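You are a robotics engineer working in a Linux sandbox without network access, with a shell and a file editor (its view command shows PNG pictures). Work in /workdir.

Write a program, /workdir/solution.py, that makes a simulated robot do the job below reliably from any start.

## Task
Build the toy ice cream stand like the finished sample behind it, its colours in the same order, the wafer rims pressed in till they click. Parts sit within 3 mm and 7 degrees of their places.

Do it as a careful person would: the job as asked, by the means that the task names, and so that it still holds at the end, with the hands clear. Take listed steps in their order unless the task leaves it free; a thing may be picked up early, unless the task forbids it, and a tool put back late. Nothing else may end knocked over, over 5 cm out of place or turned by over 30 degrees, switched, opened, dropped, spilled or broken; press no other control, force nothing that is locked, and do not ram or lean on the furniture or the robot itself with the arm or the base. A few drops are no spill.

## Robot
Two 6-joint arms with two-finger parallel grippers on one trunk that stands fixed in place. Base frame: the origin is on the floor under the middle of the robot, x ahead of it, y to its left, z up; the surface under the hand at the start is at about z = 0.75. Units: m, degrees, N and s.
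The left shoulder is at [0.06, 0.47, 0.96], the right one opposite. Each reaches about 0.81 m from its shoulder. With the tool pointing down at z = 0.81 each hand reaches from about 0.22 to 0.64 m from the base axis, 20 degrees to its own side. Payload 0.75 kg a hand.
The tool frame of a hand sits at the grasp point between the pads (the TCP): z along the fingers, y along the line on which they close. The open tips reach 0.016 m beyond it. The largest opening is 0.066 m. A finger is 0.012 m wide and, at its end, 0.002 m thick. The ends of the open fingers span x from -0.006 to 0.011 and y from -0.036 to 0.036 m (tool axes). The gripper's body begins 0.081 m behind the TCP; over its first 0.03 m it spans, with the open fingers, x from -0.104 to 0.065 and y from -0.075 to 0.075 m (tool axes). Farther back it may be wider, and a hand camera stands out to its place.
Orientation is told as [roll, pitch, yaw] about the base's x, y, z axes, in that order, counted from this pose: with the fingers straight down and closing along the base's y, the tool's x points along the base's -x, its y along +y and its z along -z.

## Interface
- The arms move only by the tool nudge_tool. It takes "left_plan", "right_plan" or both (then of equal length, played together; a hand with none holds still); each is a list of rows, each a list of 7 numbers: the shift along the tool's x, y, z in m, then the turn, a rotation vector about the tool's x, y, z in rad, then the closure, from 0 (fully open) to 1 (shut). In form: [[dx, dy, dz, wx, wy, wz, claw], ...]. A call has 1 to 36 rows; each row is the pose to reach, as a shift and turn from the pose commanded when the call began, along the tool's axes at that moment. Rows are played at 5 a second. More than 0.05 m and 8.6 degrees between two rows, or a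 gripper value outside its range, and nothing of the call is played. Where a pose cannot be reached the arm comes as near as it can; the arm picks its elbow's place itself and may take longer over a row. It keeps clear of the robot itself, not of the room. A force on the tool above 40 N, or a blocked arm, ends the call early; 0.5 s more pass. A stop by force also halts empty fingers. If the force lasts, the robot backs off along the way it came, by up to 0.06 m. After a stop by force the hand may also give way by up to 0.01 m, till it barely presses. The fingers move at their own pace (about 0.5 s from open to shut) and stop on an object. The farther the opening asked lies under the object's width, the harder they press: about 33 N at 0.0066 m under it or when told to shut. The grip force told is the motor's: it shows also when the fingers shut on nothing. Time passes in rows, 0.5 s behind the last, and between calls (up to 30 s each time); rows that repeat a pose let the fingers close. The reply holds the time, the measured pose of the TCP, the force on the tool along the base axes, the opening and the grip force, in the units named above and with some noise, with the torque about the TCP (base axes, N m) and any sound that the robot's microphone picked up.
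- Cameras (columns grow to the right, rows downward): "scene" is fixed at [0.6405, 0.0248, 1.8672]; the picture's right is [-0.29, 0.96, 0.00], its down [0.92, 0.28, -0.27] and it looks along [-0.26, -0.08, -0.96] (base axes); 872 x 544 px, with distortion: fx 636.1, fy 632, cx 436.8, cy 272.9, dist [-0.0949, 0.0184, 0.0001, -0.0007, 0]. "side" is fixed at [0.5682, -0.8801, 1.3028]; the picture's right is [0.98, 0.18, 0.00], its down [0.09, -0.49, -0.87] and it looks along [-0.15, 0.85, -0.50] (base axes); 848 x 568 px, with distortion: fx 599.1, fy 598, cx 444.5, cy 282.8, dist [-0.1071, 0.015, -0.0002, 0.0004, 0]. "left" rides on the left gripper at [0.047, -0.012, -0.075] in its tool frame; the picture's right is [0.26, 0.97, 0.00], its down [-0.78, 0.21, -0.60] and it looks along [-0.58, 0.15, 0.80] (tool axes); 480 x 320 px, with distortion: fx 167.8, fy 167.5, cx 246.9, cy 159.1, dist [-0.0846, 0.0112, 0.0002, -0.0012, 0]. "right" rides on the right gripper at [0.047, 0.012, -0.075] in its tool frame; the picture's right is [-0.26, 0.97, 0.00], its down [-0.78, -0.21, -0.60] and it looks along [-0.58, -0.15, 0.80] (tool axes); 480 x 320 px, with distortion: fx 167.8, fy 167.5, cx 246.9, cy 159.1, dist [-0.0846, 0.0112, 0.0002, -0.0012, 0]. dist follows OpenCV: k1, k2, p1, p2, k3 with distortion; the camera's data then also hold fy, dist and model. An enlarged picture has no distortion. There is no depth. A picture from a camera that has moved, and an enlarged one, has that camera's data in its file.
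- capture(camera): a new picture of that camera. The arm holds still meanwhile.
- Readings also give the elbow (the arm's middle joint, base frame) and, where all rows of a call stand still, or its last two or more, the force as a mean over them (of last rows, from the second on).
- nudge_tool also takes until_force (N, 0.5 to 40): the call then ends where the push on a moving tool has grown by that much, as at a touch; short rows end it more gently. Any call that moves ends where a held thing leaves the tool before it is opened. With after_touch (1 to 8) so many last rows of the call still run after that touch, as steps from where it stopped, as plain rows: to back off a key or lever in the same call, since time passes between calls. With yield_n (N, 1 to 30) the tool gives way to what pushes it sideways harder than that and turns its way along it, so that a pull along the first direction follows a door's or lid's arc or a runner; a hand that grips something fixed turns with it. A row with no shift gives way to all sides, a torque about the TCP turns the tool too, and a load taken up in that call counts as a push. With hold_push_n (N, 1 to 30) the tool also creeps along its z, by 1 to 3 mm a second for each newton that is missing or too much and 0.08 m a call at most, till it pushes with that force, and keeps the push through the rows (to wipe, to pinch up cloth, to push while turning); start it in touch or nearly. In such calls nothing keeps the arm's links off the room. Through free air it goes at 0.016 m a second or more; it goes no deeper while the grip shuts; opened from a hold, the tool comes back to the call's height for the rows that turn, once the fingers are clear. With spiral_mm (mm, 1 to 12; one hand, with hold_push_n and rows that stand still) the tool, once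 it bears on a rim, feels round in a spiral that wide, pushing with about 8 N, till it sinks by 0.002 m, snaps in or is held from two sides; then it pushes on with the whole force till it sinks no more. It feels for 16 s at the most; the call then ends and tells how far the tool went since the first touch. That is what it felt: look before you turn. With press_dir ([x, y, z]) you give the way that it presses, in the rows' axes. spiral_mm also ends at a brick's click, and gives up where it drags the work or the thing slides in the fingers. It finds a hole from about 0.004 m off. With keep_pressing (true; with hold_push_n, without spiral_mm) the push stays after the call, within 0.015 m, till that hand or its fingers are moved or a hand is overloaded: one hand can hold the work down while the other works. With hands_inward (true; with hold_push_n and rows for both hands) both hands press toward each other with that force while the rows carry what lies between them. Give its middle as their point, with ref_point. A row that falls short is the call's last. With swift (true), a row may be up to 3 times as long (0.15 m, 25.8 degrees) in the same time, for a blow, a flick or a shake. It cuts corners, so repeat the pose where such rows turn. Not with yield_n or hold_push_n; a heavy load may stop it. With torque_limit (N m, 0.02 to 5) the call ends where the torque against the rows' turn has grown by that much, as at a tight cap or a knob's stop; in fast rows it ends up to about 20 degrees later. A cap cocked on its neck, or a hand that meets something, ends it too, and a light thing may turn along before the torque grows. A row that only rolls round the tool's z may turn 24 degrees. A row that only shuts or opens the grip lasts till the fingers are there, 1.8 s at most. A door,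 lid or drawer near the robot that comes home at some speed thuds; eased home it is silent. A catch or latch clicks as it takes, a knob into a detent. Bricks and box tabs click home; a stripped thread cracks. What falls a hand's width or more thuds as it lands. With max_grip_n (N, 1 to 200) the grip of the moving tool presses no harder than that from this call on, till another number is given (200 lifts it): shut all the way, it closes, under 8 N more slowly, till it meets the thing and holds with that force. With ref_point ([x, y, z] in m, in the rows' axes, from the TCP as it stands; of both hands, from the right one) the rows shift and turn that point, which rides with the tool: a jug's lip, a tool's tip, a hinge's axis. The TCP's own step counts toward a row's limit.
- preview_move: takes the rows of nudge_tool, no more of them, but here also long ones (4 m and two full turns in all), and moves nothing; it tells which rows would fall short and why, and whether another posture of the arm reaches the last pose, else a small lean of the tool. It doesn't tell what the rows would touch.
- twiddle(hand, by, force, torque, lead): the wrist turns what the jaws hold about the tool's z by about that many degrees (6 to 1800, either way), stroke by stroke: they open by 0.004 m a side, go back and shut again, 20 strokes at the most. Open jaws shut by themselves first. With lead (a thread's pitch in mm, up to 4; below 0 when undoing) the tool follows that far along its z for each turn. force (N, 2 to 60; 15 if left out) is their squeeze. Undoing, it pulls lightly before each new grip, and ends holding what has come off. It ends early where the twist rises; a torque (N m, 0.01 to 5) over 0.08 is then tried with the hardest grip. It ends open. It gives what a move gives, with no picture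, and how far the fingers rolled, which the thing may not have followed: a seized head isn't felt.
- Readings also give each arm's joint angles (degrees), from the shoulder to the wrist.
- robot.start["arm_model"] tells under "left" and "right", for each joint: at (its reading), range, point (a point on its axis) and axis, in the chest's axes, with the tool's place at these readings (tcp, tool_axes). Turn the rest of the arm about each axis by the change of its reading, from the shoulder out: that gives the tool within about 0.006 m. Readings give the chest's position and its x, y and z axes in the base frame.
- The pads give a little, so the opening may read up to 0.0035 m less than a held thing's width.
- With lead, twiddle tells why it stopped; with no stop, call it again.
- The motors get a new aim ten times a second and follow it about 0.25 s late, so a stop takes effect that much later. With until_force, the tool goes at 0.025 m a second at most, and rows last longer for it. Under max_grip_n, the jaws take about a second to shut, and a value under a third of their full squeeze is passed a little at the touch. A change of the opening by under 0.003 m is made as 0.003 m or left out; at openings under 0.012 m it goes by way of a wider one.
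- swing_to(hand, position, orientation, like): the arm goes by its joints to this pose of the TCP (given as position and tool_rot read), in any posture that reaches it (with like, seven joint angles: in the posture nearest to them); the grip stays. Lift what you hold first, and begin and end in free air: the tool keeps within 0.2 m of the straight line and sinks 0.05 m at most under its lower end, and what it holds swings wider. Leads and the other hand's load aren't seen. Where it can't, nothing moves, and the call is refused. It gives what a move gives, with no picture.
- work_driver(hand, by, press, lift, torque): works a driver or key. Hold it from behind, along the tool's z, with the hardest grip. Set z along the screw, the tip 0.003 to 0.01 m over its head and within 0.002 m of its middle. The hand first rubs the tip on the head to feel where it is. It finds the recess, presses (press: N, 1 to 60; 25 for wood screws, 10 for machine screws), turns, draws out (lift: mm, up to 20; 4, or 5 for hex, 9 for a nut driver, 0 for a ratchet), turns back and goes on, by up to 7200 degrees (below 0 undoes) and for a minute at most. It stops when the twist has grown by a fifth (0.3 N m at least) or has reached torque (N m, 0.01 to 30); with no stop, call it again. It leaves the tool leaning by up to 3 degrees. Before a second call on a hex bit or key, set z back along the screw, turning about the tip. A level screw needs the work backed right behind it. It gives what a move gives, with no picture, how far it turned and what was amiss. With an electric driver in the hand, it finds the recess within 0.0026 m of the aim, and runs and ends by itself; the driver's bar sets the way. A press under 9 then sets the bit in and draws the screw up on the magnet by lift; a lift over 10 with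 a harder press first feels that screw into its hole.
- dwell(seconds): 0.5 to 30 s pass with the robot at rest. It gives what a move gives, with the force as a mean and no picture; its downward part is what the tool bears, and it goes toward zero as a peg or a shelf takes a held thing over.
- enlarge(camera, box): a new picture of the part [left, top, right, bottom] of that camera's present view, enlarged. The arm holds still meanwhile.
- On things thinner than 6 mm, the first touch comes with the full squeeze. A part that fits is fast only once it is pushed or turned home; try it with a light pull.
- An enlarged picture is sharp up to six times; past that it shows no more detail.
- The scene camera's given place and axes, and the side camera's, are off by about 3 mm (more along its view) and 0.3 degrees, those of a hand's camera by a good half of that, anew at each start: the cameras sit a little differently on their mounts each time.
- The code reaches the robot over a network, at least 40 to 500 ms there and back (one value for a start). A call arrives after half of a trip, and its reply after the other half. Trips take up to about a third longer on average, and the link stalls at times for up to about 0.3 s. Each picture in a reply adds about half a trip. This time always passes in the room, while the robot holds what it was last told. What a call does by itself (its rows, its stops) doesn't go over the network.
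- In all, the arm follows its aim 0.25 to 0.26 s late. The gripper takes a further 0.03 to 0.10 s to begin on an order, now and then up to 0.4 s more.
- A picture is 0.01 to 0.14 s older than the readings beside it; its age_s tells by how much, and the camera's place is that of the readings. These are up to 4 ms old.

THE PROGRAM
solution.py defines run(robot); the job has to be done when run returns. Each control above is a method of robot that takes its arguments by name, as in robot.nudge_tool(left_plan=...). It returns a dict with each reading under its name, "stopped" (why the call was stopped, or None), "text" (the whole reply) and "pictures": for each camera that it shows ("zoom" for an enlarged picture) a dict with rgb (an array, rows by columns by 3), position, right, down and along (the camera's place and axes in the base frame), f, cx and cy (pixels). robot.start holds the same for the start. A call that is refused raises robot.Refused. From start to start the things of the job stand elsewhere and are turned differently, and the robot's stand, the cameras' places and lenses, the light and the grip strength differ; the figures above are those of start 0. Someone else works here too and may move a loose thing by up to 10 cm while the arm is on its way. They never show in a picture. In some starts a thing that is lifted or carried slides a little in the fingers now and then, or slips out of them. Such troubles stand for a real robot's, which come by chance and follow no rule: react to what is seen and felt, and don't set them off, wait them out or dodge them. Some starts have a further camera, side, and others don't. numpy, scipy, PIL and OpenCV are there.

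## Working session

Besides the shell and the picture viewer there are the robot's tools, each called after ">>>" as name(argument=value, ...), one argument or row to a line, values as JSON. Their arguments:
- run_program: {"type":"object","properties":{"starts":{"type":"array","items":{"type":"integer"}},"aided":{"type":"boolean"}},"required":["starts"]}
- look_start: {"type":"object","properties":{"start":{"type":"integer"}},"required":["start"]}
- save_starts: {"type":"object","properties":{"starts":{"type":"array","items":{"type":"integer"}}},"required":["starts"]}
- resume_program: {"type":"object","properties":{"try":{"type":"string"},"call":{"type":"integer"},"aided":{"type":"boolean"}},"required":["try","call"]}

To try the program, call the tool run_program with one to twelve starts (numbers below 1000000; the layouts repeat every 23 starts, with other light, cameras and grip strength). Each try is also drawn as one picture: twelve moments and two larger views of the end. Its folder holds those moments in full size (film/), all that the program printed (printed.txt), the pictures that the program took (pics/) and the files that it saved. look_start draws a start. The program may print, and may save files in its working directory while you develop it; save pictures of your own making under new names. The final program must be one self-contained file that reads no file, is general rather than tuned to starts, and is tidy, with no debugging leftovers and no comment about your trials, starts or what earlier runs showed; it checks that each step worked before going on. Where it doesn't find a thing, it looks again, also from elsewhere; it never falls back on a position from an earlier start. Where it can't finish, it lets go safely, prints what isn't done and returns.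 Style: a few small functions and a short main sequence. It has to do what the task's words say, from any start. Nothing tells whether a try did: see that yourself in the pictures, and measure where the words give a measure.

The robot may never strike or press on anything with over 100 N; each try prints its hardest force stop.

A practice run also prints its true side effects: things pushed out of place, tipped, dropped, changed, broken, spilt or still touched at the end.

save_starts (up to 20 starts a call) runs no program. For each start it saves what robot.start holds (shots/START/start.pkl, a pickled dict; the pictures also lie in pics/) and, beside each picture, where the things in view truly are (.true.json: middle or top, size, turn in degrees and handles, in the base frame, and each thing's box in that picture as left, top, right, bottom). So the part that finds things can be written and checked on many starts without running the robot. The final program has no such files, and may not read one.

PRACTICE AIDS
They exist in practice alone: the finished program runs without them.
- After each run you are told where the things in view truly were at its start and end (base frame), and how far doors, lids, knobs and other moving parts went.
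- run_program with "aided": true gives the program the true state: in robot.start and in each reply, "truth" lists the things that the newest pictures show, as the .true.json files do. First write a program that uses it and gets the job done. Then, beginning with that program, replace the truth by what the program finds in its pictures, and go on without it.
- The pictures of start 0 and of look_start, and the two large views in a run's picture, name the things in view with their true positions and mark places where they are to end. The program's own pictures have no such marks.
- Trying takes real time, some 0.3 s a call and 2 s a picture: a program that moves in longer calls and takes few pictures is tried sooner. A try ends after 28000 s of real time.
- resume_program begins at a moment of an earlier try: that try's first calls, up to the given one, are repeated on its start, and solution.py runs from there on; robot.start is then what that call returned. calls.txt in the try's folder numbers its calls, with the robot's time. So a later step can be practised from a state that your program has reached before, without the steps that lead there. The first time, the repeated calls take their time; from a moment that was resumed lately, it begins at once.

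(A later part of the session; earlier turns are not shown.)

```bash
cd /workdir && cat src/p1_*.py src/p2_*.py
```

```text
"""Builds the toy ice cream stand like the sample behind it.

The overhead camera finds the parts.  The hand cameras tell where a hand truly is and how a part
sits in its fingers, by fitting the parts' known outlines to the picture.  Every grasp is planned
together with its placement, so that the arm can reach both and touches nothing else.
"""
import copy
import functools
import itertools

import cv2
import numpy as np
from scipy.optimize import least_squares, linear_sum_assignment
from scipy.spatial.distance import cdist
from scipy.spatial.transform import Rotation

MM, DEG, TINY = 1e-3, np.pi / 180, 1e-5
TABLE = 0.75
ORIGIN, UP = np.zeros(3), np.array([0.0, 0.0, 1.0])


class Failed(Exception):
    """A step did not work out."""


# ---------------------------------------------------------------- poses

def norm(v):
    return np.linalg.norm(v, axis=-1)


def unit(v):
    return v / np.maximum(norm(v), 1e-12)[..., None]


def turn(vector):
    """Rotation matrices of rotation vectors."""
    vector = np.array(vector, float)
    return Rotation.from_rotvec(vector.reshape(-1, 3)).as_matrix().reshape(vector.shape + (3,))


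def rx(angle):
    return turn(np.multiply.outer(angle, [1, 0, 0]))


def ry(angle):
    return turn(np.multiply.outer(angle, [0, 1, 0]))


def rz(angle):
    return turn(np.multiply.outer(angle, UP))


def pose(R=np.eye(3), p=(0, 0, 0)):
    T = np.zeros(np.broadcast_shapes(np.shape(R)[:-2], np.shape(p)[:-1]) + (4, 4))
    T[..., :3, :3], T[..., :3, 3], T[..., 3, 3] = R, p, 1
    return T


def shift(x=0.0, y=0.0, z=0.0):
    return pose(p=(x, y, z))


def above(T, height):
    return pose(p=np.multiply.outer(height, UP)) @ T


inv = np.linalg.inv


def apply(T, points):
    """Points moved by a pose, or by each of many poses."""
    return points @ np.swapaxes(T[..., :3, :3], -1, -2) + (T[..., None, :3, 3] if T.ndim > 2 else T[:3, 3])


def twist(x, pivot=ORIGIN):
    """The motion that turns by x[3:] about the pivot and shifts by x[:3]."""
    R = turn(x[..., 3:])
    return pose(R, pivot + x[..., :3] - R @ pivot)


def untwist(T, pivot=ORIGIN):
    return np.r_[apply(T, pivot) - pivot, Rotation.from_matrix(T[:3, :3]).as_rotvec()]


def apart(A, B):
    """Distance and angle between two poses."""
    x = untwist(B @ inv(A), A[:3, 3])
    return norm(x[:3]), norm(x[3:])


def tilt_of(T):
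    return np.arccos(np.clip(T[..., 2, 2], -1, 1))


def wrap(angle):
    return (angle + np.pi) % (2 * np.pi) - np.pi


# ---------------------------------------------------------------- shapes (sizes in mm)

def ring(n, radius, z, x=0):
    a = np.arange(n) * 2 * np.pi / n
    return np.c_[x + radius * np.cos(a), radius * np.sin(a), np.full(n, z)] * MM


def hexagon(flats, z, x=0):
    return ring(6, flats / np.sqrt(3), z, x)


def oblong(x0, x1, y0, y1, z):
    return np.array([(x1, y1, z), (x0, y1, z), (x0, y0, z), (x1, y0, z)]) * MM


def octagon(length, width, cut, z):
    a, b = length / 2, width / 2
    half = [(a, b - cut), (a - cut, b), (cut - a, b), (-a, b - cut)]
    return np.array([(s * x, s * y, z) for s in (1, -1) for x, y in half]) * MM


class Solid:
    """A convex body through a stack of outlines.  An edge is its two ends and two face normals."""

    def __init__(self, *outlines):
        V = np.array(outlines)
        W = np.roll(V, -1, 1)
        side = unit(np.cross(W[1:] - V[:-1], V[1:] - W[:-1]))
        cap = np.broadcast_to(UP, V[:1].shape)
        faces = np.concatenate([-cap, side, cap])
        normals = np.vstack([-UP, side.reshape(-1, 3), UP])
        anchors = np.vstack([V[0, 0], V[:-1].reshape(-1, 3), V[-1, 0]])
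        self.normals, self.offsets = normals, (normals * anchors).sum(1)
        self.corners = V.reshape(-1, 3)
        self.middle = self.corners.mean(0)
        self.radius = norm(self.corners - self.middle).max()
        self.edges = np.concatenate([np.stack([V, W, faces[:-1], faces[1:]], 2).reshape(-1, 4, 3),
                                     np.stack([V[:-1], V[1:], side, np.roll(side, 1, 1)], 2).reshape(-1, 4, 3)])

    def distance(self, points):
        return (points @ self.normals.T - self.offsets).max(-1)


def box(x0, x1, y0, y1, z0, z1):
    return Solid(oblong(x0, x1, y0, y1, z0), oblong(x0, x1, y0, y1, z1))


def lathe(n, *profile):
    return Solid(*[ring(n, radius, z) for radius, z in profile])


def hexagonal(*profile):
    return Solid(*[hexagon(flats, z) for flats, z in profile])


def hole_edges(outline):
    ends, up = np.roll(outline, -1, 0), np.broadcast_to(UP, outline.shape)
    return np.stack([outline, ends, up, unit(np.cross(up, ends - outline))], 1)


class Shape:
    """Solids with holes in their top, and points along the edges that show in pictures."""

    def __init__(self, solids, holes=(), step=2.5, top_only=False):
        self.solids, self.holes = solids, holes
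        self.corners = np.vstack([s.corners for s in solids])
        self.middle = (self.corners.min(0) + self.corners.max(0)) / 2
        self.radius = norm(self.corners - self.middle).max()
        E = np.concatenate([s.edges for s in solids] + [hole_edges(h) for h in holes])
        if top_only:
            E = E[E[:, :2, 2].min(1) > self.corners[:, 2].max() - 1e-5]
        counts = np.maximum(1, np.round(norm(E[:, 1] - E[:, 0]) / (step * MM))).astype(int)
        t = np.concatenate([(np.arange(n) + .5) / n for n in counts])[:, None]
        E = np.repeat(E, counts, 0)
        self.points, self.along = E[:, 0] * (1 - t) + E[:, 1] * t, unit(E[:, 1] - E[:, 0])
        self.faces = E[:, 2:]
        self.sharp = (E[:, 2] * E[:, 3]).sum(1) < .7
        self.skin = self.surface_points()

    def distance(self, points):
        return np.min([s.distance(points) for s in self.solids], 0)

    def surface_points(self, cell=6 * MM):
        """Points about a cell apart all over the surface, for keeping clear of it."""
        low, high = self.corners.min(0), self.corners.max(0)
        grid = np.stack(np.meshgrid(*[np.linspace(a, b, int((b - a) / cell) + 2) for a, b in zip(low, high)]), -1)
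        found = [self.corners]
        for solid in self.solids:
            P = grid.reshape(-1, 3)
            P = P[np.abs(solid.distance(P)) < cell * .7]
            for _ in range(3):
                gaps = P @ solid.normals.T - solid.offsets
                P = P - solid.normals[gaps.argmax(1)] * gaps.max(1)[:, None]
            found.append(P)
        P = np.vstack(found)
        return P[np.unique(np.round(P / (cell * .6)), axis=0, return_index=True)[1]]


SOCKET_X, CONE_X = 108, 68
SHAPES = {
    'base': Shape([Solid(octagon(260, 92, 12, 0), octagon(260, 92, 12, 16))],
                  [hexagon(25, 16, x) for x in (-SOCKET_X, SOCKET_X)], 4, top_only=True),
    'deck': Shape([Solid(octagon(244, 55.8, 8, 0), octagon(244, 55.8, 8, 10))],
                  [hexagon(36, 10, x) for x in (-CONE_X, 0, CONE_X)]
                  + [ring(16, 6.8, 10, x) for x in (-SOCKET_X, SOCKET_X)], 4),
    'pillar': Shape([hexagonal((23.8, 0), (23.8, 63.2), (22.5, 63.9)), lathe(16, (6, 63.9), (6, 77), (4.05, 80))]),
    'cone': Shape([hexagonal((1.6, 0), (47.5, 69.5))], [hexagon(42, 69.5)]),
    'rim': Shape([hexagonal((34.8, 0), (41.6, 8.4)), hexagonal((50.9, 8.4), (50.9, 16), (49, 17))],
                 [ring(16, 8.5, 17)]),
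    'scoop': Shape([lathe(24, *[(22.85 * np.cos(a), 28.9 + 22.85 * np.sin(a)) for a in np.arange(-24, 90, 12) * DEG]),
                    lathe(22, *[(np.tile([r + tooth, r - tooth], 11), z)
                                for r, tooth, z in ((21.1, 1, 14.05), (23.5, 1.15, 17), (23.3, .8, 23), (22, 0, 26))]),
                    lathe(16, (4.55, 0), (6.35, 2), (6.35, 14.05))], step=3),
    'rack': Shape([box(-108, 108, -28, 28, 56, 66), box(-108, 108, -42, 42, 0, 6),
                   box(-108, -98, -28, 28, 6, 56), box(98, 108, -28, 28, 6, 56)],
                  [hexagon(36, 66, x) for x in (-CONE_X, 0, CONE_X)], 5),
    'board': Shape([box(-108, 108, -32, 32, 0, 19)], [ring(16, 7, 19, x) for x in (-CONE_X, 0, CONE_X)], 5),
    'plinth': Shape([box(-145, 145, -55, 55, 0, 50)], step=6),
}


TIP = 16.5 * MM


@functools.cache
def hand_shape(gap):
    """The gripper in its tool frame, with the fingertips this many mm apart."""
    sections = [(-70, -24, 29, 8.2, 26), (-48, -23, 29, 6.1, 25.5), (-20, -13.5, 19, 3.5, 17.5), (16.5, -.5, 10, 0, 2)]
    fingers = [Solid(*[oblong(x0, x1, *sorted((s * (gap / 2 + y0), s * (gap / 2 + y1))), z) for z, x0, x1, y0, y1 in sections])
               for s in (1, -1)]
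    pads = [box(-6, 6, y, y + 3, -16, 16) for y in (gap / 2, -gap / 2 - 3)]
    return fingers + pads + [box(-24, 24, -79, 79, -96, -65), box(-38, 34, -64, 64, -100, -86), box(20, 69, -29, 29, -96, -61),
                             box(-113, -30, -28, 28, -140, -86), box(-39, 29, -39, 39, -225, -96)]


class Thing:
    def __init__(self, kind, T, colour=None):
        self.kind, self.T, self.shape = kind, T, SHAPES[kind]
        self.colour = colour or COLOUR_OF[kind]

    @property
    def middle(self):
        return apply(self.T, self.shape.middle)

    def at(self, T):
        return Thing(self.kind, T, self.colour)

    def sits_at(self, T, beside, higher):
        """Whether its middle is no farther beside where it would be at T, and no corner farther above."""
        rise = (apply(self.T, self.shape.corners) - apply(T, self.shape.corners))[:, 2]
        return norm((self.middle - apply(T, self.shape.middle))[:2]) < beside and -12 * MM < rise.min() and rise.max() < higher


COLOUR_OF = {'base': 'white', 'deck': 'teal', 'pillar': 'red', 'cone': 'brown', 'rim': 'tan',
             'rack': 'wood', 'board': 'wood', 'plinth': 'wood'}
FLAVOURS = ('pink', 'green', 'purple')

# Where each part belongs, in the frame of the base.
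PILLAR_Z, DECK_Z, CONE_Z, RIM_Z, SCOOP_Z = np.array([4, 68, 26, 87.1, 89.7]) * MM


def place_of(kind, slot):
    across = {'pillar': SOCKET_X, 'deck': 0}.get(kind, CONE_X) * slot * MM
    return shift(across, 0, {'pillar': PILLAR_Z, 'deck': DECK_Z, 'cone': CONE_Z, 'rim': RIM_Z, 'scoop': SCOOP_Z}[kind])


def seats(holder, kind):
    """The poses of parts of this kind in the holes of a holder."""
    height = {('rack', 'cone'): 14 * MM, ('board', 'scoop'): 5 * MM}.get((holder.kind, kind))
    return [holder.T @ shift(x * MM, 0, height) for x in (-CONE_X, 0, CONE_X) if height]


def sample_things(T, flavours=('any',) * 3):
    """The finished stand on its plinth."""
    base = T @ shift(z=50 * MM)
    things = [Thing('plinth', T), Thing('base', base)]
    things += [Thing(kind, base @ place_of(kind, slot)) for kind, slots in
               (('pillar', (-1, 1)), ('deck', (0,)), ('cone', (-1, 0, 1)), ('rim', (-1, 0, 1))) for slot in slots]
    return things + [Thing('scoop', base @ place_of('scoop', slot), f) for slot, f in zip((-1, 0, 1), flavours)]


# ---------------------------------------------------------------- pictures

# log(red/green), log(blue/green) and log brightness against the table's; spread of the brightness below and above
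PALETTE = {
    'table': (0, 0, 0, .6, .15), 'shade': (-.03, .1, -1.2, .7, .5), 'mat': (-.24, .03, -.1, .5, .3),
    'white': (-.05, .1, .25, .12, .3), 'teal': (-.8, .17, -.5, .6, .4), 'red': (.95, -.03, -.85, .6, .4),
    'brown': (.42, -.15, -1.1, 1., .25), 'tan': (.15, -.27, -.18, .3, .25), 'wood': (.2, -.19, -.55, .6, .17),
    'pink': (.46, .3, -.15, .6, .3), 'green': (-.45, -.24, -.25, .45, .3), 'purple': (.24, .73, -.45, .6, .4),
    'toy': (-.66, -.52, -.8, .6, .3), 'yellow': (.08, -1.1, -.5, .6, .4),
    'pale red': (.45, .07, -.5, .3, .2), 'pale brown': (.24, 0, -.9, .5, .25),
}
BACKGROUND = ('table', 'shade', 'mat')


def kindred(colour):
    return {'tan': ('tan', 'wood'), 'wood': ('tan', 'wood'), 'red': ('red', 'pale red'), 'brown': ('brown', 'pale brown'),
            'any': FLAVOURS}.get(colour, (colour,))


def colour_shares(rgb, table):
    """For each pixel, how likely it is to be of each colour of the palette."""
    rel = np.log(rgb + 3) - np.log(table + 3).astype(np.float32)
    u, v, bright = rel[..., 0] - rel[..., 1], rel[..., 2] - rel[..., 1], rel.mean(-1)
    grain = .035 + 1.2 / (rgb.mean(-1) + 8)
    odds = {}
    for name, (cu, cv, level, below, above) in PALETTE.items():
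        size = float(np.hypot(cu, cv))
        a, b = (cu / size, cv / size) if size else (1, 0)
        along, across = grain + .2 * size, grain + .07 * size
        far = (((u - cu) * a + (v - cv) * b) / along) ** 2 + (((v - cv) * a - (u - cu) * b) / across) ** 2
        far += ((bright - level) / np.where(bright < level, np.float32(below), np.float32(above))) ** 2
        odds[name] = (1 + far / 8) ** -5.5 / (along * across * (below + above))
    total = sum(odds.values())
    return {name: share / total for name, share in odds.items()}


class View:
    """A picture.  T is its camera's pose, q the joint angles of a hand camera's arm, blind what the fingers hide."""

    def __init__(self, picture, camera=None):
        self.rgb = picture['rgb'].astype(np.float32)
        self.size = np.array(self.rgb.shape[1::-1])
        U, _, Vt = np.linalg.svd(np.c_[picture['right'], picture['down'], picture['along']])
        self.T = pose(U @ Vt, picture['position'])
        self.focal = np.array([picture['f'], picture.get('fy', picture['f'])])
        self.centre = np.array([picture['cx'], picture['cy']])
        self.dist = np.array(picture.get('dist', np.zeros(5)), float)
        self.camera, self.q = camera, None
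        self.table, self.blind, self.memory = camera and camera.table, np.zeros(self.rgb.shape[:2], np.uint8), {}

    @property
    def eye(self):
        return self.T[:3, 3]

    def project(self, points):
        Q = (points - self.eye) @ self.T[:3, :3]
        depth = np.maximum(Q[..., 2], 1e-3)
        x, y = np.clip(Q[..., 0] / depth, -3, 3), np.clip(Q[..., 1] / depth, -3, 3)
        r = x * x + y * y
        k1, k2, p1, p2, _ = self.dist
        k = 1 + k1 * r + k2 * r * r
        bent = np.stack([x * k + 2 * p1 * x * y + p2 * (r + 2 * x * x), y * k + p1 * (r + 2 * y * y) + 2 * p2 * x * y], -1)
        return bent * self.focal + self.centre

    def ground(self, pixels, z):
        """The points at height z that these pixels show."""
        flat = (np.reshape(pixels, (-1, 1, 2)) - self.centre) / self.focal
        flat = cv2.undistortPoints(flat, np.eye(3), self.dist)[:, 0]
        rays = np.c_[flat, np.ones(len(flat))] @ self.T[:3, :3].T
        return self.eye + rays * ((z - self.eye[2]) / rays[:, 2])[:, None]

    def shows(self, pixels, margin=3):
        inside = ((pixels > margin) & (pixels < self.size - 1 - margin)).all(-1)
        return inside & (self.lookup(self.blind, pixels) == 0)

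    def lookup(self, image, pixels):
        index = np.clip(np.round(pixels), 0, self.size - 1).astype(int)
        return image[index[..., 1], index[..., 0]]

    def scale(self, point):
        """Pixels to the metre at this point."""
        return self.focal[0] / norm(point - self.eye)

    def share(self, *colours):
        """How likely each pixel is to be of one of these colours."""
        if 'shares' not in self.memory:
            self.memory['shares'] = colour_shares(cv2.GaussianBlur(self.rgb, (0, 0), .7), self.table)
        if colours not in self.memory:
            self.memory[colours] = sum(self.memory['shares'][colour] for colour in colours)
        return self.memory[colours]

    def around(self, pixel, factor, size):
        """A smaller view, scaled by factor, with this pixel in its middle."""
        part = copy.copy(self)
        part.size = np.array(size)
        offset = part.size // 2 - pixel * factor
        part.focal, part.centre = self.focal * factor, self.centre * factor + offset
        part.blind = np.zeros(part.size[::-1], np.uint8)
        return part

    def lit(self, things):
        """Takes the colour of the bare table top as the measure of all colours, if enough of it shows."""
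        grid = np.stack(np.meshgrid(np.arange(.26, .7, .012), np.arange(-.42, .42, .012), [TABLE]), -1).reshape(-1, 3)
        pixels = self.project(grid)
        colours = self.lookup(self.rgb, pixels[self.shows(pixels) & ~hidden(grid, self.eye, things, .01)])
        if self.table is not None:
            colours = colours[np.ptp(np.log((colours + 3) / self.table), axis=1) < .25]
        if len(colours) < 150:
            colours = self.rgb[self.blind == 0] if self.table is None else np.array([self.table])
        self.table = self.camera.table = np.median(colours[colours[:, 1] >= np.percentile(colours[:, 1], 35)], 0)
        return self

    def paint(self, solids, T, mask=None):
        """The mask of what these solids cover."""
        mask = np.zeros_like(self.blind) if mask is None else mask
        for solid in solids:
            points = apply(T, np.linspace(solid.edges[:, 0], solid.edges[:, 1], 4).reshape(-1, 3))
            points = points[(points - self.eye) @ self.T[:3, 2] > .005]
            if len(points):
                cv2.fillConvexPoly(mask, cv2.convexHull(np.round(self.project(points) * 4).astype(np.int32)), 1, shift=2)
        return mask


def hidden(points, eye, things, grow=0.0):
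    """Which of the points lie behind one of the things."""
    out = np.zeros(len(points), bool)
    for thing in things:
        back = inv(thing.T)
        P = apply(back, points)
        rays = apply(back, eye) - P
        length, rays = norm(rays), unit(rays)
        for solid in thing.shape.solids:
            nearest = P + rays * np.clip(((solid.middle - P) * rays).sum(1), 0, length)[:, None]
            i = np.flatnonzero(norm(nearest - solid.middle) < solid.radius + grow)
            if len(i):
                slope = rays[i] @ solid.normals.T
                t = (solid.offsets + grow - P[i] @ solid.normals.T) / np.where(np.abs(slope) < 1e-9, 1e-9, slope)
                out[i] |= np.where(slope < 0, t, 0).max(1) < np.minimum(np.where(slope >= 0, t, 9).min(1), length[i])
    return out


class Outline:
    """The edge points of a thing that a view should show: each with its pixel, its outward normal
    in the picture, and whether it borders on the background (else it is a crease)."""

    def __init__(self, thing, view, others=()):
        shape, R = thing.shape, thing.T[:3, :3]
        facing = (unit(apply(inv(thing.T), view.eye) - shape.points)[:, None] * shape.faces).sum(2)
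        turning = facing.prod(1) < 0
        i = np.flatnonzero(turning | (shape.sharp & (facing.min(1) > .2)) | (thing.kind == 'base'))
        i = i[view.shows(view.project(apply(thing.T, shape.points[i])))]
        points = apply(thing.T, shape.points[i])
        seen = ~hidden(points, view.eye, [thing], -.2 * MM) & ~hidden(points, view.eye, others, .7 * MM)
        i, self.points = i[seen], points[seen]
        self.pixels = view.project(self.points)
        along = view.project(self.points + shape.along[i] @ R.T * 1e-4) - self.pixels
        self.length = np.clip(norm(along) / 1e-4 / view.scale(self.points), 0, 1)
        outward = view.project(self.points + shape.faces[i].sum(1) @ R.T * 1e-4) - self.pixels
        normals = unit(along)[:, ::-1] * [1, -1]
        self.normals = normals * np.where((outward * normals).sum(1) < 0, -1, 1)[:, None]
        beyond = self.points + unit(self.points - view.eye) * .15
        before_itself = hidden(beyond + unit(shape.faces[i].sum(1) @ R.T) * 2 * MM, view.eye, [thing])
        self.border = turning[i] & ~before_itself
        self.colours = kindred(thing.colour) + kindred('brown') * (thing.colour == 'red')
        if thing.kind == 'base':
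            self.border[:] = True

    def measure(self, view, reach):
        """How far along each normal the edge truly lies, and how clearly it shows (0 to 1)."""
        steps = np.arange(-reach - 2.5, reach + 2.6, .5)
        sideways = self.normals[:, ::-1] * [1, -1]
        lines = (self.pixels[:, None] + steps[:, None] * self.normals[:, None]).astype(np.float32)

        def read(image, side=0):
            return cv2.remap(image, lines + side * sideways[:, None].astype(np.float32), None, cv2.INTER_LINEAR,
                             borderMode=cv2.BORDER_REPLICATE)

        profile = sum(read(view.rgb, side) for side in (-1, 0, 1)) / 3
        slope = norm(profile[:, 5:-2] - profile[:, 2:-5])
        own = read(view.share(*self.colours))
        inner, outer = np.maximum(own[:, :-7], own[:, 1:-6]), np.minimum(own[:, 7:], own[:, 6:-1])
        fitting = np.where(self.border[:, None], inner * (1 - .85 * outer), .5 * np.maximum(inner, outer) * (reach < 4))
        places = (steps[3:-4] + steps[4:-3]) / 2
        left, mid, right = slope[:, :-2], slope[:, 1:-1], slope[:, 2:]
        clear = (mid >= np.maximum(left, right)) * (fitting[:, 1:-1] * mid ** 2 / (mid ** 2 + 12 ** 2))
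        best = (clear * np.exp(-.5 * (places[1:-1] / (reach + 1)) ** 2) * mid ** .3).argmax(1)
        left, mid, right, clear = (a[np.arange(len(a)), best] for a in (left, mid, right, clear))
        return places[1:-1][best] + .25 * (left - right) / np.minimum(left - 2 * mid + right, -1e-6) * (clear > 0), clear


def edge_rows(thing, view, others, reach, motions):
    """One row for each edge point: how far the motions (each of size TINY) shift it in the picture, how far
    it is off, its weight, and whether it is on the border and shows clearly."""
    line = Outline(thing, view, [t for t in others if t is not thing])
    if not len(line.points):
        return np.zeros((0, len(motions) + 4))
    slopes = ((view.project(apply(motions, line.points)) - line.pixels) * line.normals).sum(2).T / TINY
    offsets, clear = line.measure(view, reach)
    density = np.clip(view.scale(line.points) * line.length * MM, .05, 1)
    return np.c_[slopes, offsets, clear * density, line.border, clear > .15]


def best_step(rows, reach, spread, so_far):
    """The step that fits most of the rows, and which of them it fits."""
    J, offsets, weights = rows[:, :-4], rows[:, -4], rows[:, -3]
    x, prior = np.zeros(len(spread)), np.diag(1 / np.square(spread))
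    for width in (reach, reach * .6, reach * .4, reach * .4):
        w = weights / (1 + ((offsets - J @ x) / width) ** 2) ** 2 / (.5 + .15 * reach) ** 2
        x = np.linalg.solve(J.T @ (J * w[:, None]) + prior, J.T @ (w * offsets) - prior @ so_far)
    return x, (np.abs(offsets - J @ x) < 1.2) & (rows[:, -1] > 0)


def align(things, views, frame, spread, others=(), reaches=(6, 4, 3, 2, 1.5), start=np.eye(4)):
    """The motion that lays the things' edges on those in the views; spread says how far it is expected to go,
    along and about the frame's axes.  Also returned: the share of their border that was found in place."""
    motion, jolts = start, frame @ twist(np.eye(6) * TINY) @ inv(frame)
    for reach in reaches:
        moved = [t.at(motion @ t.T) for t in things]
        rows = np.vstack([edge_rows(thing, view, moved + list(others), reach, jolts) for view in views for thing in moved])
        x, found = best_step(rows, reach, spread, untwist(inv(frame) @ motion @ frame))
        motion = frame @ twist(x) @ inv(frame) @ motion
    return motion, (found * rows[:, -2]).sum() / max(rows[:, -2].sum(), 15)


def border_found(things, view, others):
    """How many points of the things' border the view shows in place, and how many it should."""
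    rows = np.vstack([edge_rows(thing, view, things + list(others), 1.5, np.eye(4)[None]) for thing in things])
    return ((np.abs(rows[:, -4]) < 1.2) * rows[:, -2] * rows[:, -1]).sum(), max(rows[:, -2].sum(), 15)


def edges_found(thing, views, others):
    """The share of a thing's border and creases that the views show in place."""
    rows = np.vstack([edge_rows(thing, view, others, 1.5, np.eye(4)[None]) for view in views])
    weights = .5 + .5 * rows[:, -2]
    return ((np.abs(rows[:, -4]) < 1.2) * rows[:, -1] * weights).sum() / max(weights.sum(), 15)


def rough_align(things, view, frame, spread, others=(), rounds=4, tries=600):
    """A first guess for align where the things may be far off: the motion, among many drawn from
    the spread, that puts their colours inside their outlines and other colours outside."""
    rng = np.random.default_rng(0)
    best, width = np.zeros(6), np.array(spread, float)
    for _ in range(rounds):
        moved = [t.at(frame @ twist(best) @ inv(frame) @ t.T) for t in things]
        draws = best + np.vstack([np.zeros(6), rng.normal(size=(tries, 6)) * width])
        motions = frame @ twist(draws) @ inv(frame @ twist(best))
        score = -.3 * np.square(draws / spread).sum(1)
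        for thing in moved:
            line = Outline(thing, view, [t for t in moved if t is not thing] + list(others))
            i = np.flatnonzero(line.border)
            i = i[::len(i) // 50 + 1]
            if len(i):
                blur = np.clip(norm(width[:3]) * view.scale(thing.middle) * .15 + norm(width[3:]) * 12, 1, 5)
                own = cv2.GaussianBlur(view.share(*line.colours), (0, 0), blur)
                pixels, step = view.project(apply(motions, line.points[i])), line.normals[i] * (1 + blur)
                gain = view.lookup(own, pixels - step) - view.lookup(own, pixels + step)
                score += (gain * view.shows(pixels)).sum(1)
        elite = draws[np.argsort(-score)[:12]]
        best, width = elite[0], np.maximum(elite.std(0) * .6, width * .4)
    return frame @ twist(best) @ inv(frame)
```

```bash
cd /workdir && cat src/p3_*.py src/p6_*.py
```

```text
# ---------------------------------------------------------------- arms

UPPER, FORE, HAND, BEND = .3058, .3, .19975, 78.775 * DEG
HAND_TO_TOOL = np.array([[0, 0, 1.], [0, 1, 0], [-1, 0, 0]])
DOWN = np.diag([-1., 1, -1])
SIDES = {'left': 1, 'right': -1}
OPENING = 66 * MM
# The joints, here: waist, shoulder, elbow, forearm roll, wrist pitch, wrist roll.  Moves are planned between LOW and HIGH.
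LOW, HIGH = np.array([[-150, -85, 20, -150, 7, -170], [150, 68.5, 165, 150, 120, 170]]) * DEG
STOPS = np.array([[-170, -100, 13, -174, 2, -174], [170, 69.8, 172, 174, 125, 174]]) * DEG
PLAY = np.array([.29, .47, .41, .1, .12, .15]) * DEG   # how far friction leaves each behind its aim
GIVE = np.array([0, .77, .71, 6.3, 3.3, 0]) * DEG      # how far each gives to the arm's weight
STIFFNESS = np.array([83, 245, 245, 52, 88, 50])       # N m / rad
SCATTER = .13 * DEG                                    # of where each comes to rest


def links(q):
    """Elbow, wrist and tool pose, from the shoulder."""
    q = np.moveaxis(q, -1, 0)
    waist = rz(q[0])
    elbow = (waist @ ry(q[1] - BEND))[..., 0] * UPPER
    forearm = waist @ ry(q[1] + q[2] - np.pi / 2)
    wrist = elbow + forearm[..., 0] * FORE
    hand = forearm @ rx(q[3]) @ ry(q[4]) @ rx(q[5])
    return elbow, wrist, pose(hand @ HAND_TO_TOOL, wrist + hand[..., 0] * HAND)


def forward(q):
    return links(q)[2]


def backward(T):
    """The joint angles for tool poses; where the arm is too short, it is stretched out toward them."""
    x, y, z = np.moveaxis(T[..., :3, 3] - HAND * T[..., :3, 2], -1, 0)
    c = (x * x + y * y + z * z - UPPER ** 2 - FORE ** 2) / (2 * UPPER * FORE)
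    bend = np.arccos(np.clip(c, -1, 1))
    rise = np.arctan2(z, np.hypot(x, y)) + np.arctan2(FORE * np.sin(bend), UPPER + FORE * np.cos(bend))
    waist = np.arctan2(y, x)
    M = np.swapaxes(rz(waist) @ ry(bend - rise), -1, -2) @ T[..., :3, :3] @ HAND_TO_TOOL.T
    return np.stack([waist, BEND - rise, np.pi / 2 - BEND + bend, np.arctan2(M[..., 1, 0], -M[..., 2, 0]),
                     np.arccos(np.clip(M[..., 0, 0], -1, 1)), np.arctan2(M[..., 0, 1], M[..., 0, 2])], -1)


def in_range(q):
    return ((q > LOW) & (q < HIGH)).all(-1)


def sag(q, force=ORIGIN, point=ORIGIN):
    """By how much the aim of each joint has to lead it to bear the arm's weight and exert the force at this point of the tool."""
    elbow, wrist, T = links(q[..., None, :] + np.vstack([np.eye(6) * TINY, np.zeros(6)]))
    height = elbow[..., 2] / UPPER + .73 * (wrist - elbow)[..., 2] / FORE + .09 * T[..., 2, 2]
    work = (T[..., :3, :3] @ point + T[..., :3, 3]) @ force
    strain = GIVE * height[..., None] + work[..., None] / STIFFNESS
    return (np.diagonal(strain, 0, -2, -1) - strain[..., 6, :]) / TINY


def between(A, B, step, turn_step=5 * DEG, least=1):
    """Poses on the straight way from A to B, ending with B."""
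    x = untwist(B @ inv(A), A[:3, 3])
    n = int(np.ceil(max(norm(x[:3]) / step, norm(x[3:]) / turn_step, least, 1)))
    return twist(np.outer(np.arange(1, n + 1) / n, x), A[:3, 3]) @ A


def joint_line(a, b):
    """Joint angles on the straight way from a to b, close enough for one row each."""
    fine = np.linspace(a, b, 200)
    T = forward(fine)
    shifts = norm(np.diff(T[:, :3, 3], axis=0)) / .03
    turns = norm(np.diff(T[:, :3, :3], axis=0).reshape(-1, 9)) / np.sqrt(2) / (6.5 * DEG)
    rows = np.r_[0, np.cumsum(np.maximum(np.maximum(shifts, turns), np.abs(b - a).max() / 200 / (8 * DEG)) + 1e-9)]
    marks = np.linspace(0, rows[-1], int(rows[-1]) + 2)[1:]
    return a + np.outer(np.interp(marks, rows, np.linspace(0, 1, 200)), b - a)


class Arm:
    """One arm.  errors holds what its readings are off by: the joints' zeros, its stand, its camera's mount.
    load is the part in its fingers, with its pose in the tool's frame; taken is that pose when the part last
    shifted, and hold the grip on it."""

    SPREAD = np.r_[[2 * DEG] * 6, [.006, .006, .003], [.4 * DEG] * 3, [.0013, .0013, .0035], [.25 * DEG] * 3]

    def __init__(self, robot, name):
        self.robot, self.name, self.side = robot, name, SIDES[name]
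        self.shoulder = np.array([.06, .47 * self.side, .96])
        self.errors, self.claw = np.zeros(18), 0.0
        self.table = self.load = self.taken = self.hold = None
        self.read(robot.start)
        self.aim, self.goal, self.doubt = self.q + sag(self.q), self.q, np.full(6, SCATTER ** 2)
        self.slack, self.strain = np.zeros(6), np.zeros(6)
        self.mount = inv(self.T) @ View(robot.start['pictures'][name]).T

    def read(self, reply):
        self.reply, self.gap = reply, reply[self.name + '_finger_gap']
        self.q = np.radians(reply[self.name + '_joint angles'])[[0, 1, 3, 4, 5, 6]] * self.mirror(-self.side)
        R = Rotation.from_euler('xyz', reply[self.name + '_tool_rot'], degrees=True).as_matrix() @ DOWN
        self.read_pose(pose(R, reply[self.name + '_position']))

    def read_pose(self, T):
        """The pose is read more finely than the joints are."""
        q = backward(shift(*-self.shoulder) @ T)
        if np.abs(q - self.q).max() < 2 * DEG:
            self.q = q

    @staticmethod
    def mirror(side):
        return np.array([side, 1, 1, side, 1, side])

    def stand(self, errors):
        return shift(*self.shoulder) @ twist(errors[6:12])

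    def tool_at(self, q, errors=None):
        errors = self.errors if errors is None else errors
        return self.stand(errors) @ forward(q + errors[:6])

    def camera_at(self, q, errors):
        return self.tool_at(q, errors) @ self.mount @ twist(errors[12:])

    def look(self, things):
        """A picture from the hand's camera."""
        view = View(self.robot.capture(camera=self.name)['pictures'][self.name], self)
        self.read_pose(view.T @ inv(self.mount))
        view.q, view.T = self.q, self.camera_at(self.q, self.errors)
        view.blind = cv2.dilate(view.paint(hand_shape(round(self.gap / MM))[:2], self.T), np.ones((7, 7)))
        return view.lit(things + [self.carried] if self.load else things)

    @staticmethod
    def zoom(whole, point, radius):
        """The part of a hand's picture around the point, as a camera that faces it would show it."""
        part, along = copy.copy(whole), unit(point - whole.eye)
        right = unit(np.cross(whole.T[:3, 1], along))
        part.T, part.dist, part.memory = pose(np.c_[right, np.cross(along, right), along], whole.eye), np.zeros(5), {}
        part.focal, half = whole.focal * 1.5, int(min(radius * whole.scale(point) * 1.5, 250))
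        part.size, part.centre = np.full(2, 2 * half + 1), np.full(2, half)
        rays = np.dstack([*(np.mgrid[-half:half + 1, -half:half + 1][::-1] / part.focal[:, None, None]), np.ones(part.size)])
        pixels = whole.project(apply(part.T, rays)).astype(np.float32)
        part.rgb, part.blind = cv2.remap(whole.rgb, pixels, None, cv2.INTER_LINEAR), (~whole.shows(pixels)).astype(np.uint8)
        return part

    @property
    def T(self):
        return self.tool_at(self.q)

    @property
    def carried(self):
        return self.load.at(self.T @ self.load.T)

    @property
    def holding(self):
        return self.load is not None and self.gap > 5 * MM

    def joints(self, T):
        return backward(inv(self.stand(self.errors)) @ T) - self.errors[:6]

    def play(self, aims):
        """Sends the joints' aims as rows."""
        aims = np.clip(aims, *STOPS)
        rows = [[*untwist(T).tolist(), self.claw] for T in inv(forward(self.aim)) @ forward(aims)]
        try:
            self.read(self.robot.nudge_tool(**{self.name + '_plan': rows}))
        except self.robot.Refused as refusal:
            raise Failed(f'a move was refused: {refusal}') from refusal
        self.aim = aims[-1]
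        if self.reply['stopped']:
            self.aim, self.goal, self.doubt = self.q, self.q, np.full(6, DEG ** 2)
            raise Failed(f'the {self.name} arm was stopped: {self.reply["stopped"]}')

    def follow(self, path):
        """Goes through these joint angles in free air, leading each joint by what weight and friction take.
        Where it arrives tells by how much the aims are off."""
        for first in range(0, len(path), 36):
            part, before = path[first:first + 36], self.q
            self.slack *= len(path) > 1
            self.play(part + sag(part) + self.friction(self.q, part))
            self.goal, self.strain = part[-1], np.zeros(6)
            self.doubt += np.square(.01 * (self.q - before)) + np.square(.2 * SCATTER)
            rest = self.q + sag(self.q)
            slid = (np.abs(self.slack) == 1) & (np.abs(self.q - before) > SCATTER)
            gain = slid * self.doubt / (self.doubt + SCATTER ** 2)
            aim = self.aim + gain * (rest + PLAY * self.slack - self.aim)
            self.aim, self.doubt = np.clip(aim, rest - PLAY - 2 * SCATTER, rest + PLAY + 2 * SCATTER), self.doubt * (1 - gain)

    def friction(self, start, path):
        leads = []
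        for step in np.diff([start, *path], axis=0):
            self.slack = np.clip(self.slack + step / SCATTER, -1, 1)
            leads.append(PLAY * self.slack)
        return leads

    def move(self, T, step=.02):
        self.follow(self.joints(between(self.T, T, step)))

    def slide(self, T, force=ORIGIN, point=ORIGIN, step=1.5 * MM):
        """Moves in touch with something: on from the last goal, whether or not the tool has reached that,
        and more and more with this force at this point of the tool."""
        strain = sag(self.joints(T), force, point) - sag(self.joints(T))
        path = self.joints(between(self.tool_at(self.goal), T, step, 1.5 * DEG, np.abs(strain - self.strain).max() / (.4 * DEG))[-36:])
        self.play(path + sag(path) + self.friction(self.goal, path) + np.linspace(self.strain, strain, len(path) + 1)[1:])
        self.goal, self.strain = path[-1], strain

    def settle(self, T, within, tries=3):
        """Corrects the pose till the tool is this near to T."""
        for _ in range(tries):
            distance, angle = apart(T, self.T)
            if distance > within or angle > 1 * DEG:
                self.move(T)

    def line_up(self, T, point):
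        """Brings this point of the tool over where it would be at T, ready for a move straight down."""
        self.move(T, .006)
        for _ in range(4):
            off = apply(self.T, point) - apply(T, point)
            if norm(off[:2]) > 1 * MM or off[2] < -2.5 * MM or apart(T, self.T)[1] > .7 * DEG:
                self.move(above(T, max(off[2], 0)))
        self.slack *= 0

    def grip(self, gap, **options):
        self.claw = float(np.clip(1 - gap / OPENING, 0, 1))
        rows = [[0, 0, 0, 0, 0, 0, self.claw]] * 2
        self.read(self.robot.nudge_tool(**{self.name + '_plan': rows}, **options))


# ---------------------------------------------------------------- planning

# How each part is usually held.  The grip's offset along the part's x, its height, its heading and its skew; how far
# the fingertips reach past the contact, best first (mm and degrees); a cost.
GRIPS = {
    'pillar': [(0, 48, 0, 0, (9,), 0), (0, 48, 30, 0, (9, 5), 4)],
    'deck': [(x, 5, 0, 0, (3.5, 2, .5, -1, -2.5), abs(x) / 10) for x in (0, -34, 34, -68, 68, -92, 92)],
    'cone': [(0, 69, 0, 0, (10,), 0), (0, 69, 30, 0, (10,), 2.5), (0, 45, 0, 0, (7,), 4), (0, 45, 30, 0, (7,), 6), (0, 25, 30, 0, (5,), 8)],
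    'rim': [(0, 12.7, 0, 0, (8, 5, 2), 0), (0, 12.7, 0, 0, (-1, -3), 5)],
    'scoop': [(0, 26, 0, 0, (7,), 0)],
}
# How it can be held at a pinch: the least and the most of the same five figures.
PINCHES = {
    'pillar': [(0, 15, -30, 0, 3), (0, 58, 30, 0, 9)],
    'deck': [(-104, 5, -8, 0, -2.5), (104, 5, 8, 0, 3.5)],
    'cone': [(0, 16, -30, -22, 2), (0, 69, 30, 22, 10)],
    'rim': [(0, 12.7, -30, -6, 1), (0, 12.7, 30, 6, 8)],
    'scoop': [(0, 25, -8, -25, 2), (0, 30, 8, 25, 8)],
}
LIKE_SIDES = {'pillar': 6, 'deck': 2, 'cone': 6, 'rim': 6, 'scoop': 24}
LIFT = {'pillar': .035, 'deck': .035, 'cone': .066, 'rim': .03, 'scoop': .035}
PAD_X, BACK_OFF, FAR = 2.5 * MM, .055, .03
PLATFORM_X, PLATFORM_Z = .178, .833
MOVE_COST, TIP_COST = 8, 4
SETTLES = {'cone': (40, 105), 'rim': (0, 83)}   # from these tilts a part that is let go settles as such parts lie
SCOOP_ON_SIDE = 114


def sides_of(kind):
    """The turns about its own axis that leave a part as it is."""
    return pose(rz(np.arange(LIKE_SIDES[kind]) * 2 * np.pi / LIKE_SIDES[kind]))


def grip_pose(offset, height, heading, skew, bite, lean):
    """The tool's pose in the frame of the part."""
    R = rz(heading * DEG) @ rx(skew * DEG) @ ry(lean * DEG) @ DOWN
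    contact = np.stack(np.broadcast_arrays(offset, 0, height), -1) * MM
    return pose(R, contact) @ pose(p=np.multiply.outer(bite * MM - TIP, UP) - [PAD_X, 0, 0])


class Grip:
    """A way to hold a part: the tool's pose G in its frame, its width there, and the opening (mm) to come with."""

    def __init__(self, kind, figures, cost, usual=True):
        self.figures, self.G, self.cost, self.usual = figures, grip_pose(*figures), cost, usual
        points = apply(inv(self.G), SHAPES[kind].points) - [PAD_X, 0, TIP]
        beside = np.maximum(np.abs(points[:, 0]) - 6 * MM + .2 * points[:, 2], points[:, 2])
        held, near = (points[beside <= max(beside.min(), margin)] for margin in (0, 3 * MM))
        self.G, self.width = self.G @ shift(y=(held[:, 1].min() + held[:, 1].max()) / 2), np.ptp(held[:, 1])
        self.opening = min(int(max(self.width / MM + 9.5, np.ptp(near[:, 1]) / MM + 7)), 65)
        skin, on_pads = apply(inv(self.G), SHAPES[kind].skin), held[held[:, 2] > -20 * MM, 1]
        self.fits = (len(on_pads) > 0 and np.ptp(on_pads) > max(self.width - 1 * MM, 10 * MM)
                     and min(solid.distance(skin).min() for solid in hand_shape(self.opening)) > 2 * MM)


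@functools.cache
def grips_of(kind):
    grips = [Grip(kind, (*where, bite, lean), cost + .25 * (bites[0] - bite))
             for *where, bites, cost in GRIPS[kind] for bite in bites for lean in range(-170, 181, 10)]
    return [grip for grip in grips if grip.fits]


class Place:
    """A pose for a part, on the table or on a support that may still be moved; rest is the place that it settles into."""

    def __init__(self, support, T, rest=None):
        self.support, self.offset, self.rest = support, inv(support.T) @ T if support else T, rest or self

    @property
    def T(self):
        return self.support.T @ self.offset if self.support else self.offset


class Room:
    """What a hand has to keep clear of."""

    def __init__(self, things, clutter=np.zeros((0, 3)), wall=np.inf):
        self.things, self.wall = things, wall
        edge = np.linspace((PLATFORM_X, -.62, PLATFORM_Z), (PLATFORM_X, .62, PLATFORM_Z), 200)
        self.points = np.vstack([apply(t.T, t.shape.skin) for t in things] + [clutter, edge])

    def off_furniture(self, points):
        x, z = points[..., 0], points[..., 2]
        return np.minimum(np.minimum(z - TABLE, self.wall - x), np.maximum(x - PLATFORM_X, z - PLATFORM_Z)).min(-1)

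    def clearance(self, solids, poses):
        """How near the solids come to any of the things at each of these poses, up to FAR."""
        if len(poses) > 12:
            return np.concatenate([self.clearance(solids, poses[i:i + 12]) for i in range(0, len(poses), 12)])
        corners = apply(poses, np.vstack([s.corners for s in solids]))
        low, high = corners.min((0, 1)) - FAR, corners.max((0, 1)) + FAR
        points = apply(inv(poses), self.points[((self.points > low) & (self.points < high)).all(1)])
        least = np.full(len(poses), FAR)
        for solid in solids:
            i, j = np.nonzero(np.square(points - solid.middle).sum(2) < (solid.radius + FAR) ** 2)
            np.minimum.at(least, i, solid.distance(points[i, j]))
        for thing in self.things:
            i, j = np.nonzero(np.square(corners - thing.middle).sum(2) < (thing.shape.radius + FAR) ** 2)
            if len(i):
                np.minimum.at(least, i, thing.shape.distance(apply(inv(thing.T), corners[i, j])))
        return least

    def off_forearm(self, arm, q):
        elbow, wrist, _ = links(q)
        along = arm.shoulder + np.linspace(elbow, wrist, 7).reshape(-1, 3)
        return cdist(along, self.points[self.points[:, 2] > along[:, 2].min() - .08]).min(initial=1) - .045


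def way_in(T, lift):
    """Tool poses on the two ways to and from T: along the fingers and from straight above."""
    T = T[..., None, :, :]
    return np.concatenate([T @ pose(p=np.outer([0, .2, .5, 1], -UP * BACK_OFF)), above(T, np.array([.25, .55, 1]) * lift)], -3)


def effort(arm, T, kind, openings, room):
    """How awkward each of the tool poses T is for the arm; infinite where it is out of the question."""
    cost, lean, openings = np.full(len(T), np.inf), np.pi - tilt_of(T), np.broadcast_to(openings, len(T))
    for opening in set(openings):
        i = np.flatnonzero((openings == opening) & (lean < 72 * DEG))
        q = arm.joints(way_in(T[i], LIFT[kind])[:, [0, 3, 6]])
        floor = room.off_furniture(apply(T[i], np.vstack([s.corners for s in hand_shape(opening)])))
        fine = in_range(q).all(1) & (np.ptp(q, axis=1).max(1) < 50 * DEG) & (floor > 1.2 * MM)
        strains = [lean[i] / 40, (q[:, :, 1].max(1) - 64 * DEG) / 3, (50 * DEG - q[:, :, 2].min(1)) / 14, (30 * DEG - q[:, :, 4].min(1)) / 14]
        cost[i] = np.where(fine, np.square(np.maximum(strains, 0) / DEG).sum(0) + (lean[i] / (55 * DEG)) ** 6, np.inf)
    return cost


def crowding(arm, T, kind, opening, room):
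    """The cost of coming near other things on the way to and from the tool pose T."""
    free = min(room.clearance(hand_shape(opening), way_in(T, LIFT[kind])).min(), room.off_forearm(arm, arm.joints(T)))
    return 16 * MM / (max(free, 0) + 1 * MM) + 3 * max(0, 1 - free / MM) if free > -3 * MM else np.inf


def cheapest(arm, tools, kind, openings, room):
    """The least cost of these tool poses, and which of them has it."""
    cost, best, openings = effort(arm, tools, kind, openings, room), (np.inf, None), np.broadcast_to(openings, len(tools))
    for i in np.argsort(cost):
        if cost[i] < best[0]:
            best = min(best, (cost[i] + crowding(arm, tools[i], kind, openings[i], room), i), key=lambda pair: pair[0])
    return best


def tools_at(poses, kind, grips):
    """The tool's pose for each pose of a part, each grip and each side; and the opening for each."""
    tools = np.array(poses)[:, None, None] @ sides_of(kind) @ np.array([grip.G for grip in grips])[:, None]
    return tools, np.broadcast_to([[grip.opening] for grip in grips], tools.shape[:3]).ravel()


def easiest_pick(arms, thing, room):
    tools, openings = tools_at([thing.T], thing.kind, grips_of(thing.kind))
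    return min(cheapest(arm, tools.reshape(-1, 4, 4), thing.kind, openings, room)[0] for arm in arms)


def improvised(arm, thing, room, seed):
    """Grips for a part that lies too awkwardly for the usual ones: many are drawn, and the best are varied."""
    kind, rng, best = thing.kind, np.random.default_rng(seed), []
    low, high = np.c_[PINCHES[kind], [-180, 180]]
    draws, sides = rng.uniform(low, high, (30000, 6)), rng.choice(thing.T @ sides_of(kind), 30000)
    for scatter in (.1, .06, .04, 0):
        for i in np.flatnonzero(effort(arm, sides @ grip_pose(*draws.T), kind, 30, room) < np.inf)[:150 if best else 500]:
            skew, bite = draws[i, 3:5]
            grip = Grip(kind, draws[i], 6 + (skew / 12) ** 2 + .4 * (high[4] - bite), usual=False)
            if grip.fits:
                best.append((grip.cost + cheapest(arm, sides[[i]] @ grip.G, kind, grip.opening, room)[0], grip, sides[i]))
        best = sorted((trial for trial in best if trial[0] < np.inf), key=lambda trial: trial[0])[:8]
        if not best:
            break
        draws, sides = np.array([grip.figures for _, grip, _ in best] * 100), np.array([side for *_, side in best] * 100)
        draws = np.clip(draws + scatter * rng.normal(size=draws.shape) * np.minimum(high - low, 100), low, high)
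    return [grip for _, grip, _ in best]


def route(arms, thing, goals, stations, room, doubt, direct=True, more_grips=()):
    """The cheapest way to get a part to one of the goals, by way of stations if need be or if it may not go direct.

    Returns its cost and its first move: the part, the arm, its grip, its pose at the part, and the place to take it to."""
    kind, grips, places = thing.kind, [*grips_of(thing.kind), *more_grips], [Place(None, thing.T), *goals, *stations]
    tools, openings = tools_at([place.T for place in places], kind, grips)
    cost = np.stack([effort(arm, tools.reshape(-1, 4, 4), kind, openings, room).reshape(tools.shape[:3]) for arm in arms], 1)
    cost[0] += doubt * np.random.default_rng(doubt).random(cost.shape[1:]) * 2
    cost[[place.support is not None for place in places], :, len(grips_of(kind)):] = np.inf
    rests = np.array([places.index(place.rest) for place in places])
    per_move, least, checked = np.tile([MOVE_COST + g.cost for g in grips], len(arms)), cost.min(3), set()
    while True:
        C = least.reshape(len(places), -1)
        to_go, plans = np.r_[np.inf, np.zeros(len(goals)), np.full(len(stations), np.inf)], []
        for first in (False, False, True):
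            onward = C + to_go[:, None]
            if first and not direct:
                onward[:1 + len(goals)] = np.inf
            whole = C + onward.min(0) + per_move
            plans.append((whole.argmin(1), onward.argmin(0)))
            to_go[1:] = (np.minimum(to_go, whole.min(1))[rests] + TIP_COST * (rests != range(len(rests))))[1:]
        if whole[0].min() == np.inf:
            return np.inf, None
        at, stops = 0, []
        for best_grip, best_place in reversed(plans):
            if not 0 < at <= len(goals):
                a, g = divmod(best_grip[at], len(grips))
                to = best_place[best_grip[at]]
                stops += [(place, a, g, cost[place, a, g].argmin()) for place in (at, to)]
                at = rests[to]
        unchecked = set(stops) - checked
        if not unchecked:
            (_, a, g, side), (to, *_) = stops[:2]
            return whole[0].min(), (thing, arms[a], grips[g], tools[0, g, side], places[to])
        for place, a, g, side in unchecked:
            cost[place, a, g, side] += crowding(arms[a], tools[place, g, side], kind, grips[g].opening, room)
            least[place, a, g] = cost[place, a, g].min()
        checked |= unchecked


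def best_release(arm, places, room):
    """The best of the places for the part as it sits in the fingers, turned to its best side, or None.
    If need be, a place on the table is raised a little."""
    for rise in (0, 4 * MM, 9 * MM, 20 * MM)[:1 if places[0].support else None]:
        turned = [Place(place.support, above(place.T, rise) @ side) for place in places for side in sides_of(arm.load.kind)]
        _, best = cheapest(arm, np.array([place.T for place in turned]) @ inv(arm.load.T), arm.load.kind, arm.hold.opening, room)
        if best is not None:
            return turned[best]
    return None


def clear_way(arm, goal, room):
    """The legs of a way by the joints to goal, raised as far as it takes to keep clear of things."""
    def margin(path):
        T = arm.tool_at(path)
        movers = [(hand_shape(round(arm.gap / MM)), T)] + ([(arm.load.shape.solids, T @ arm.load.T)] if arm.load else [])
        return np.min([np.minimum(room.clearance(solids, poses), room.off_furniture(apply(poses, np.vstack([s.corners for s in solids]))))
                       for solids, poses in movers], 0)

    ends, best = margin(np.array([arm.q, goal])), (-np.inf, None)
    for first, last in sorted(itertools.product((0, 5, 11, 20, 32), repeat=2), key=sum):
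        stops = [arm.q, arm.q - np.eye(6)[1] * first * DEG, goal - np.eye(6)[1] * last * DEG, goal]
        legs = [joint_line(a, b) for a, b in zip(stops, stops[1:]) if np.abs(a - b).max() > TINY]
        path = np.vstack([np.linspace(a, b, 3)[1:] for a, b in itertools.pairwise(np.vstack([arm.q, *legs]))] or [goal])
        tips = arm.tool_at(path)[:, :3, 3]
        wanted = np.min([np.full(len(path), .025), *(end - 2 * MM + .3 * norm(tips - arm.tool_at(q)[:3, 3])
                                                     for end, q in zip(ends, (arm.q, goal)))], 0)
        short = min((margin(path) - wanted).min(), room.off_forearm(arm, path), 0)
        best = max(best, (short, legs), key=lambda way: way[0])
        if short == 0:
            break
    return best[1]
```

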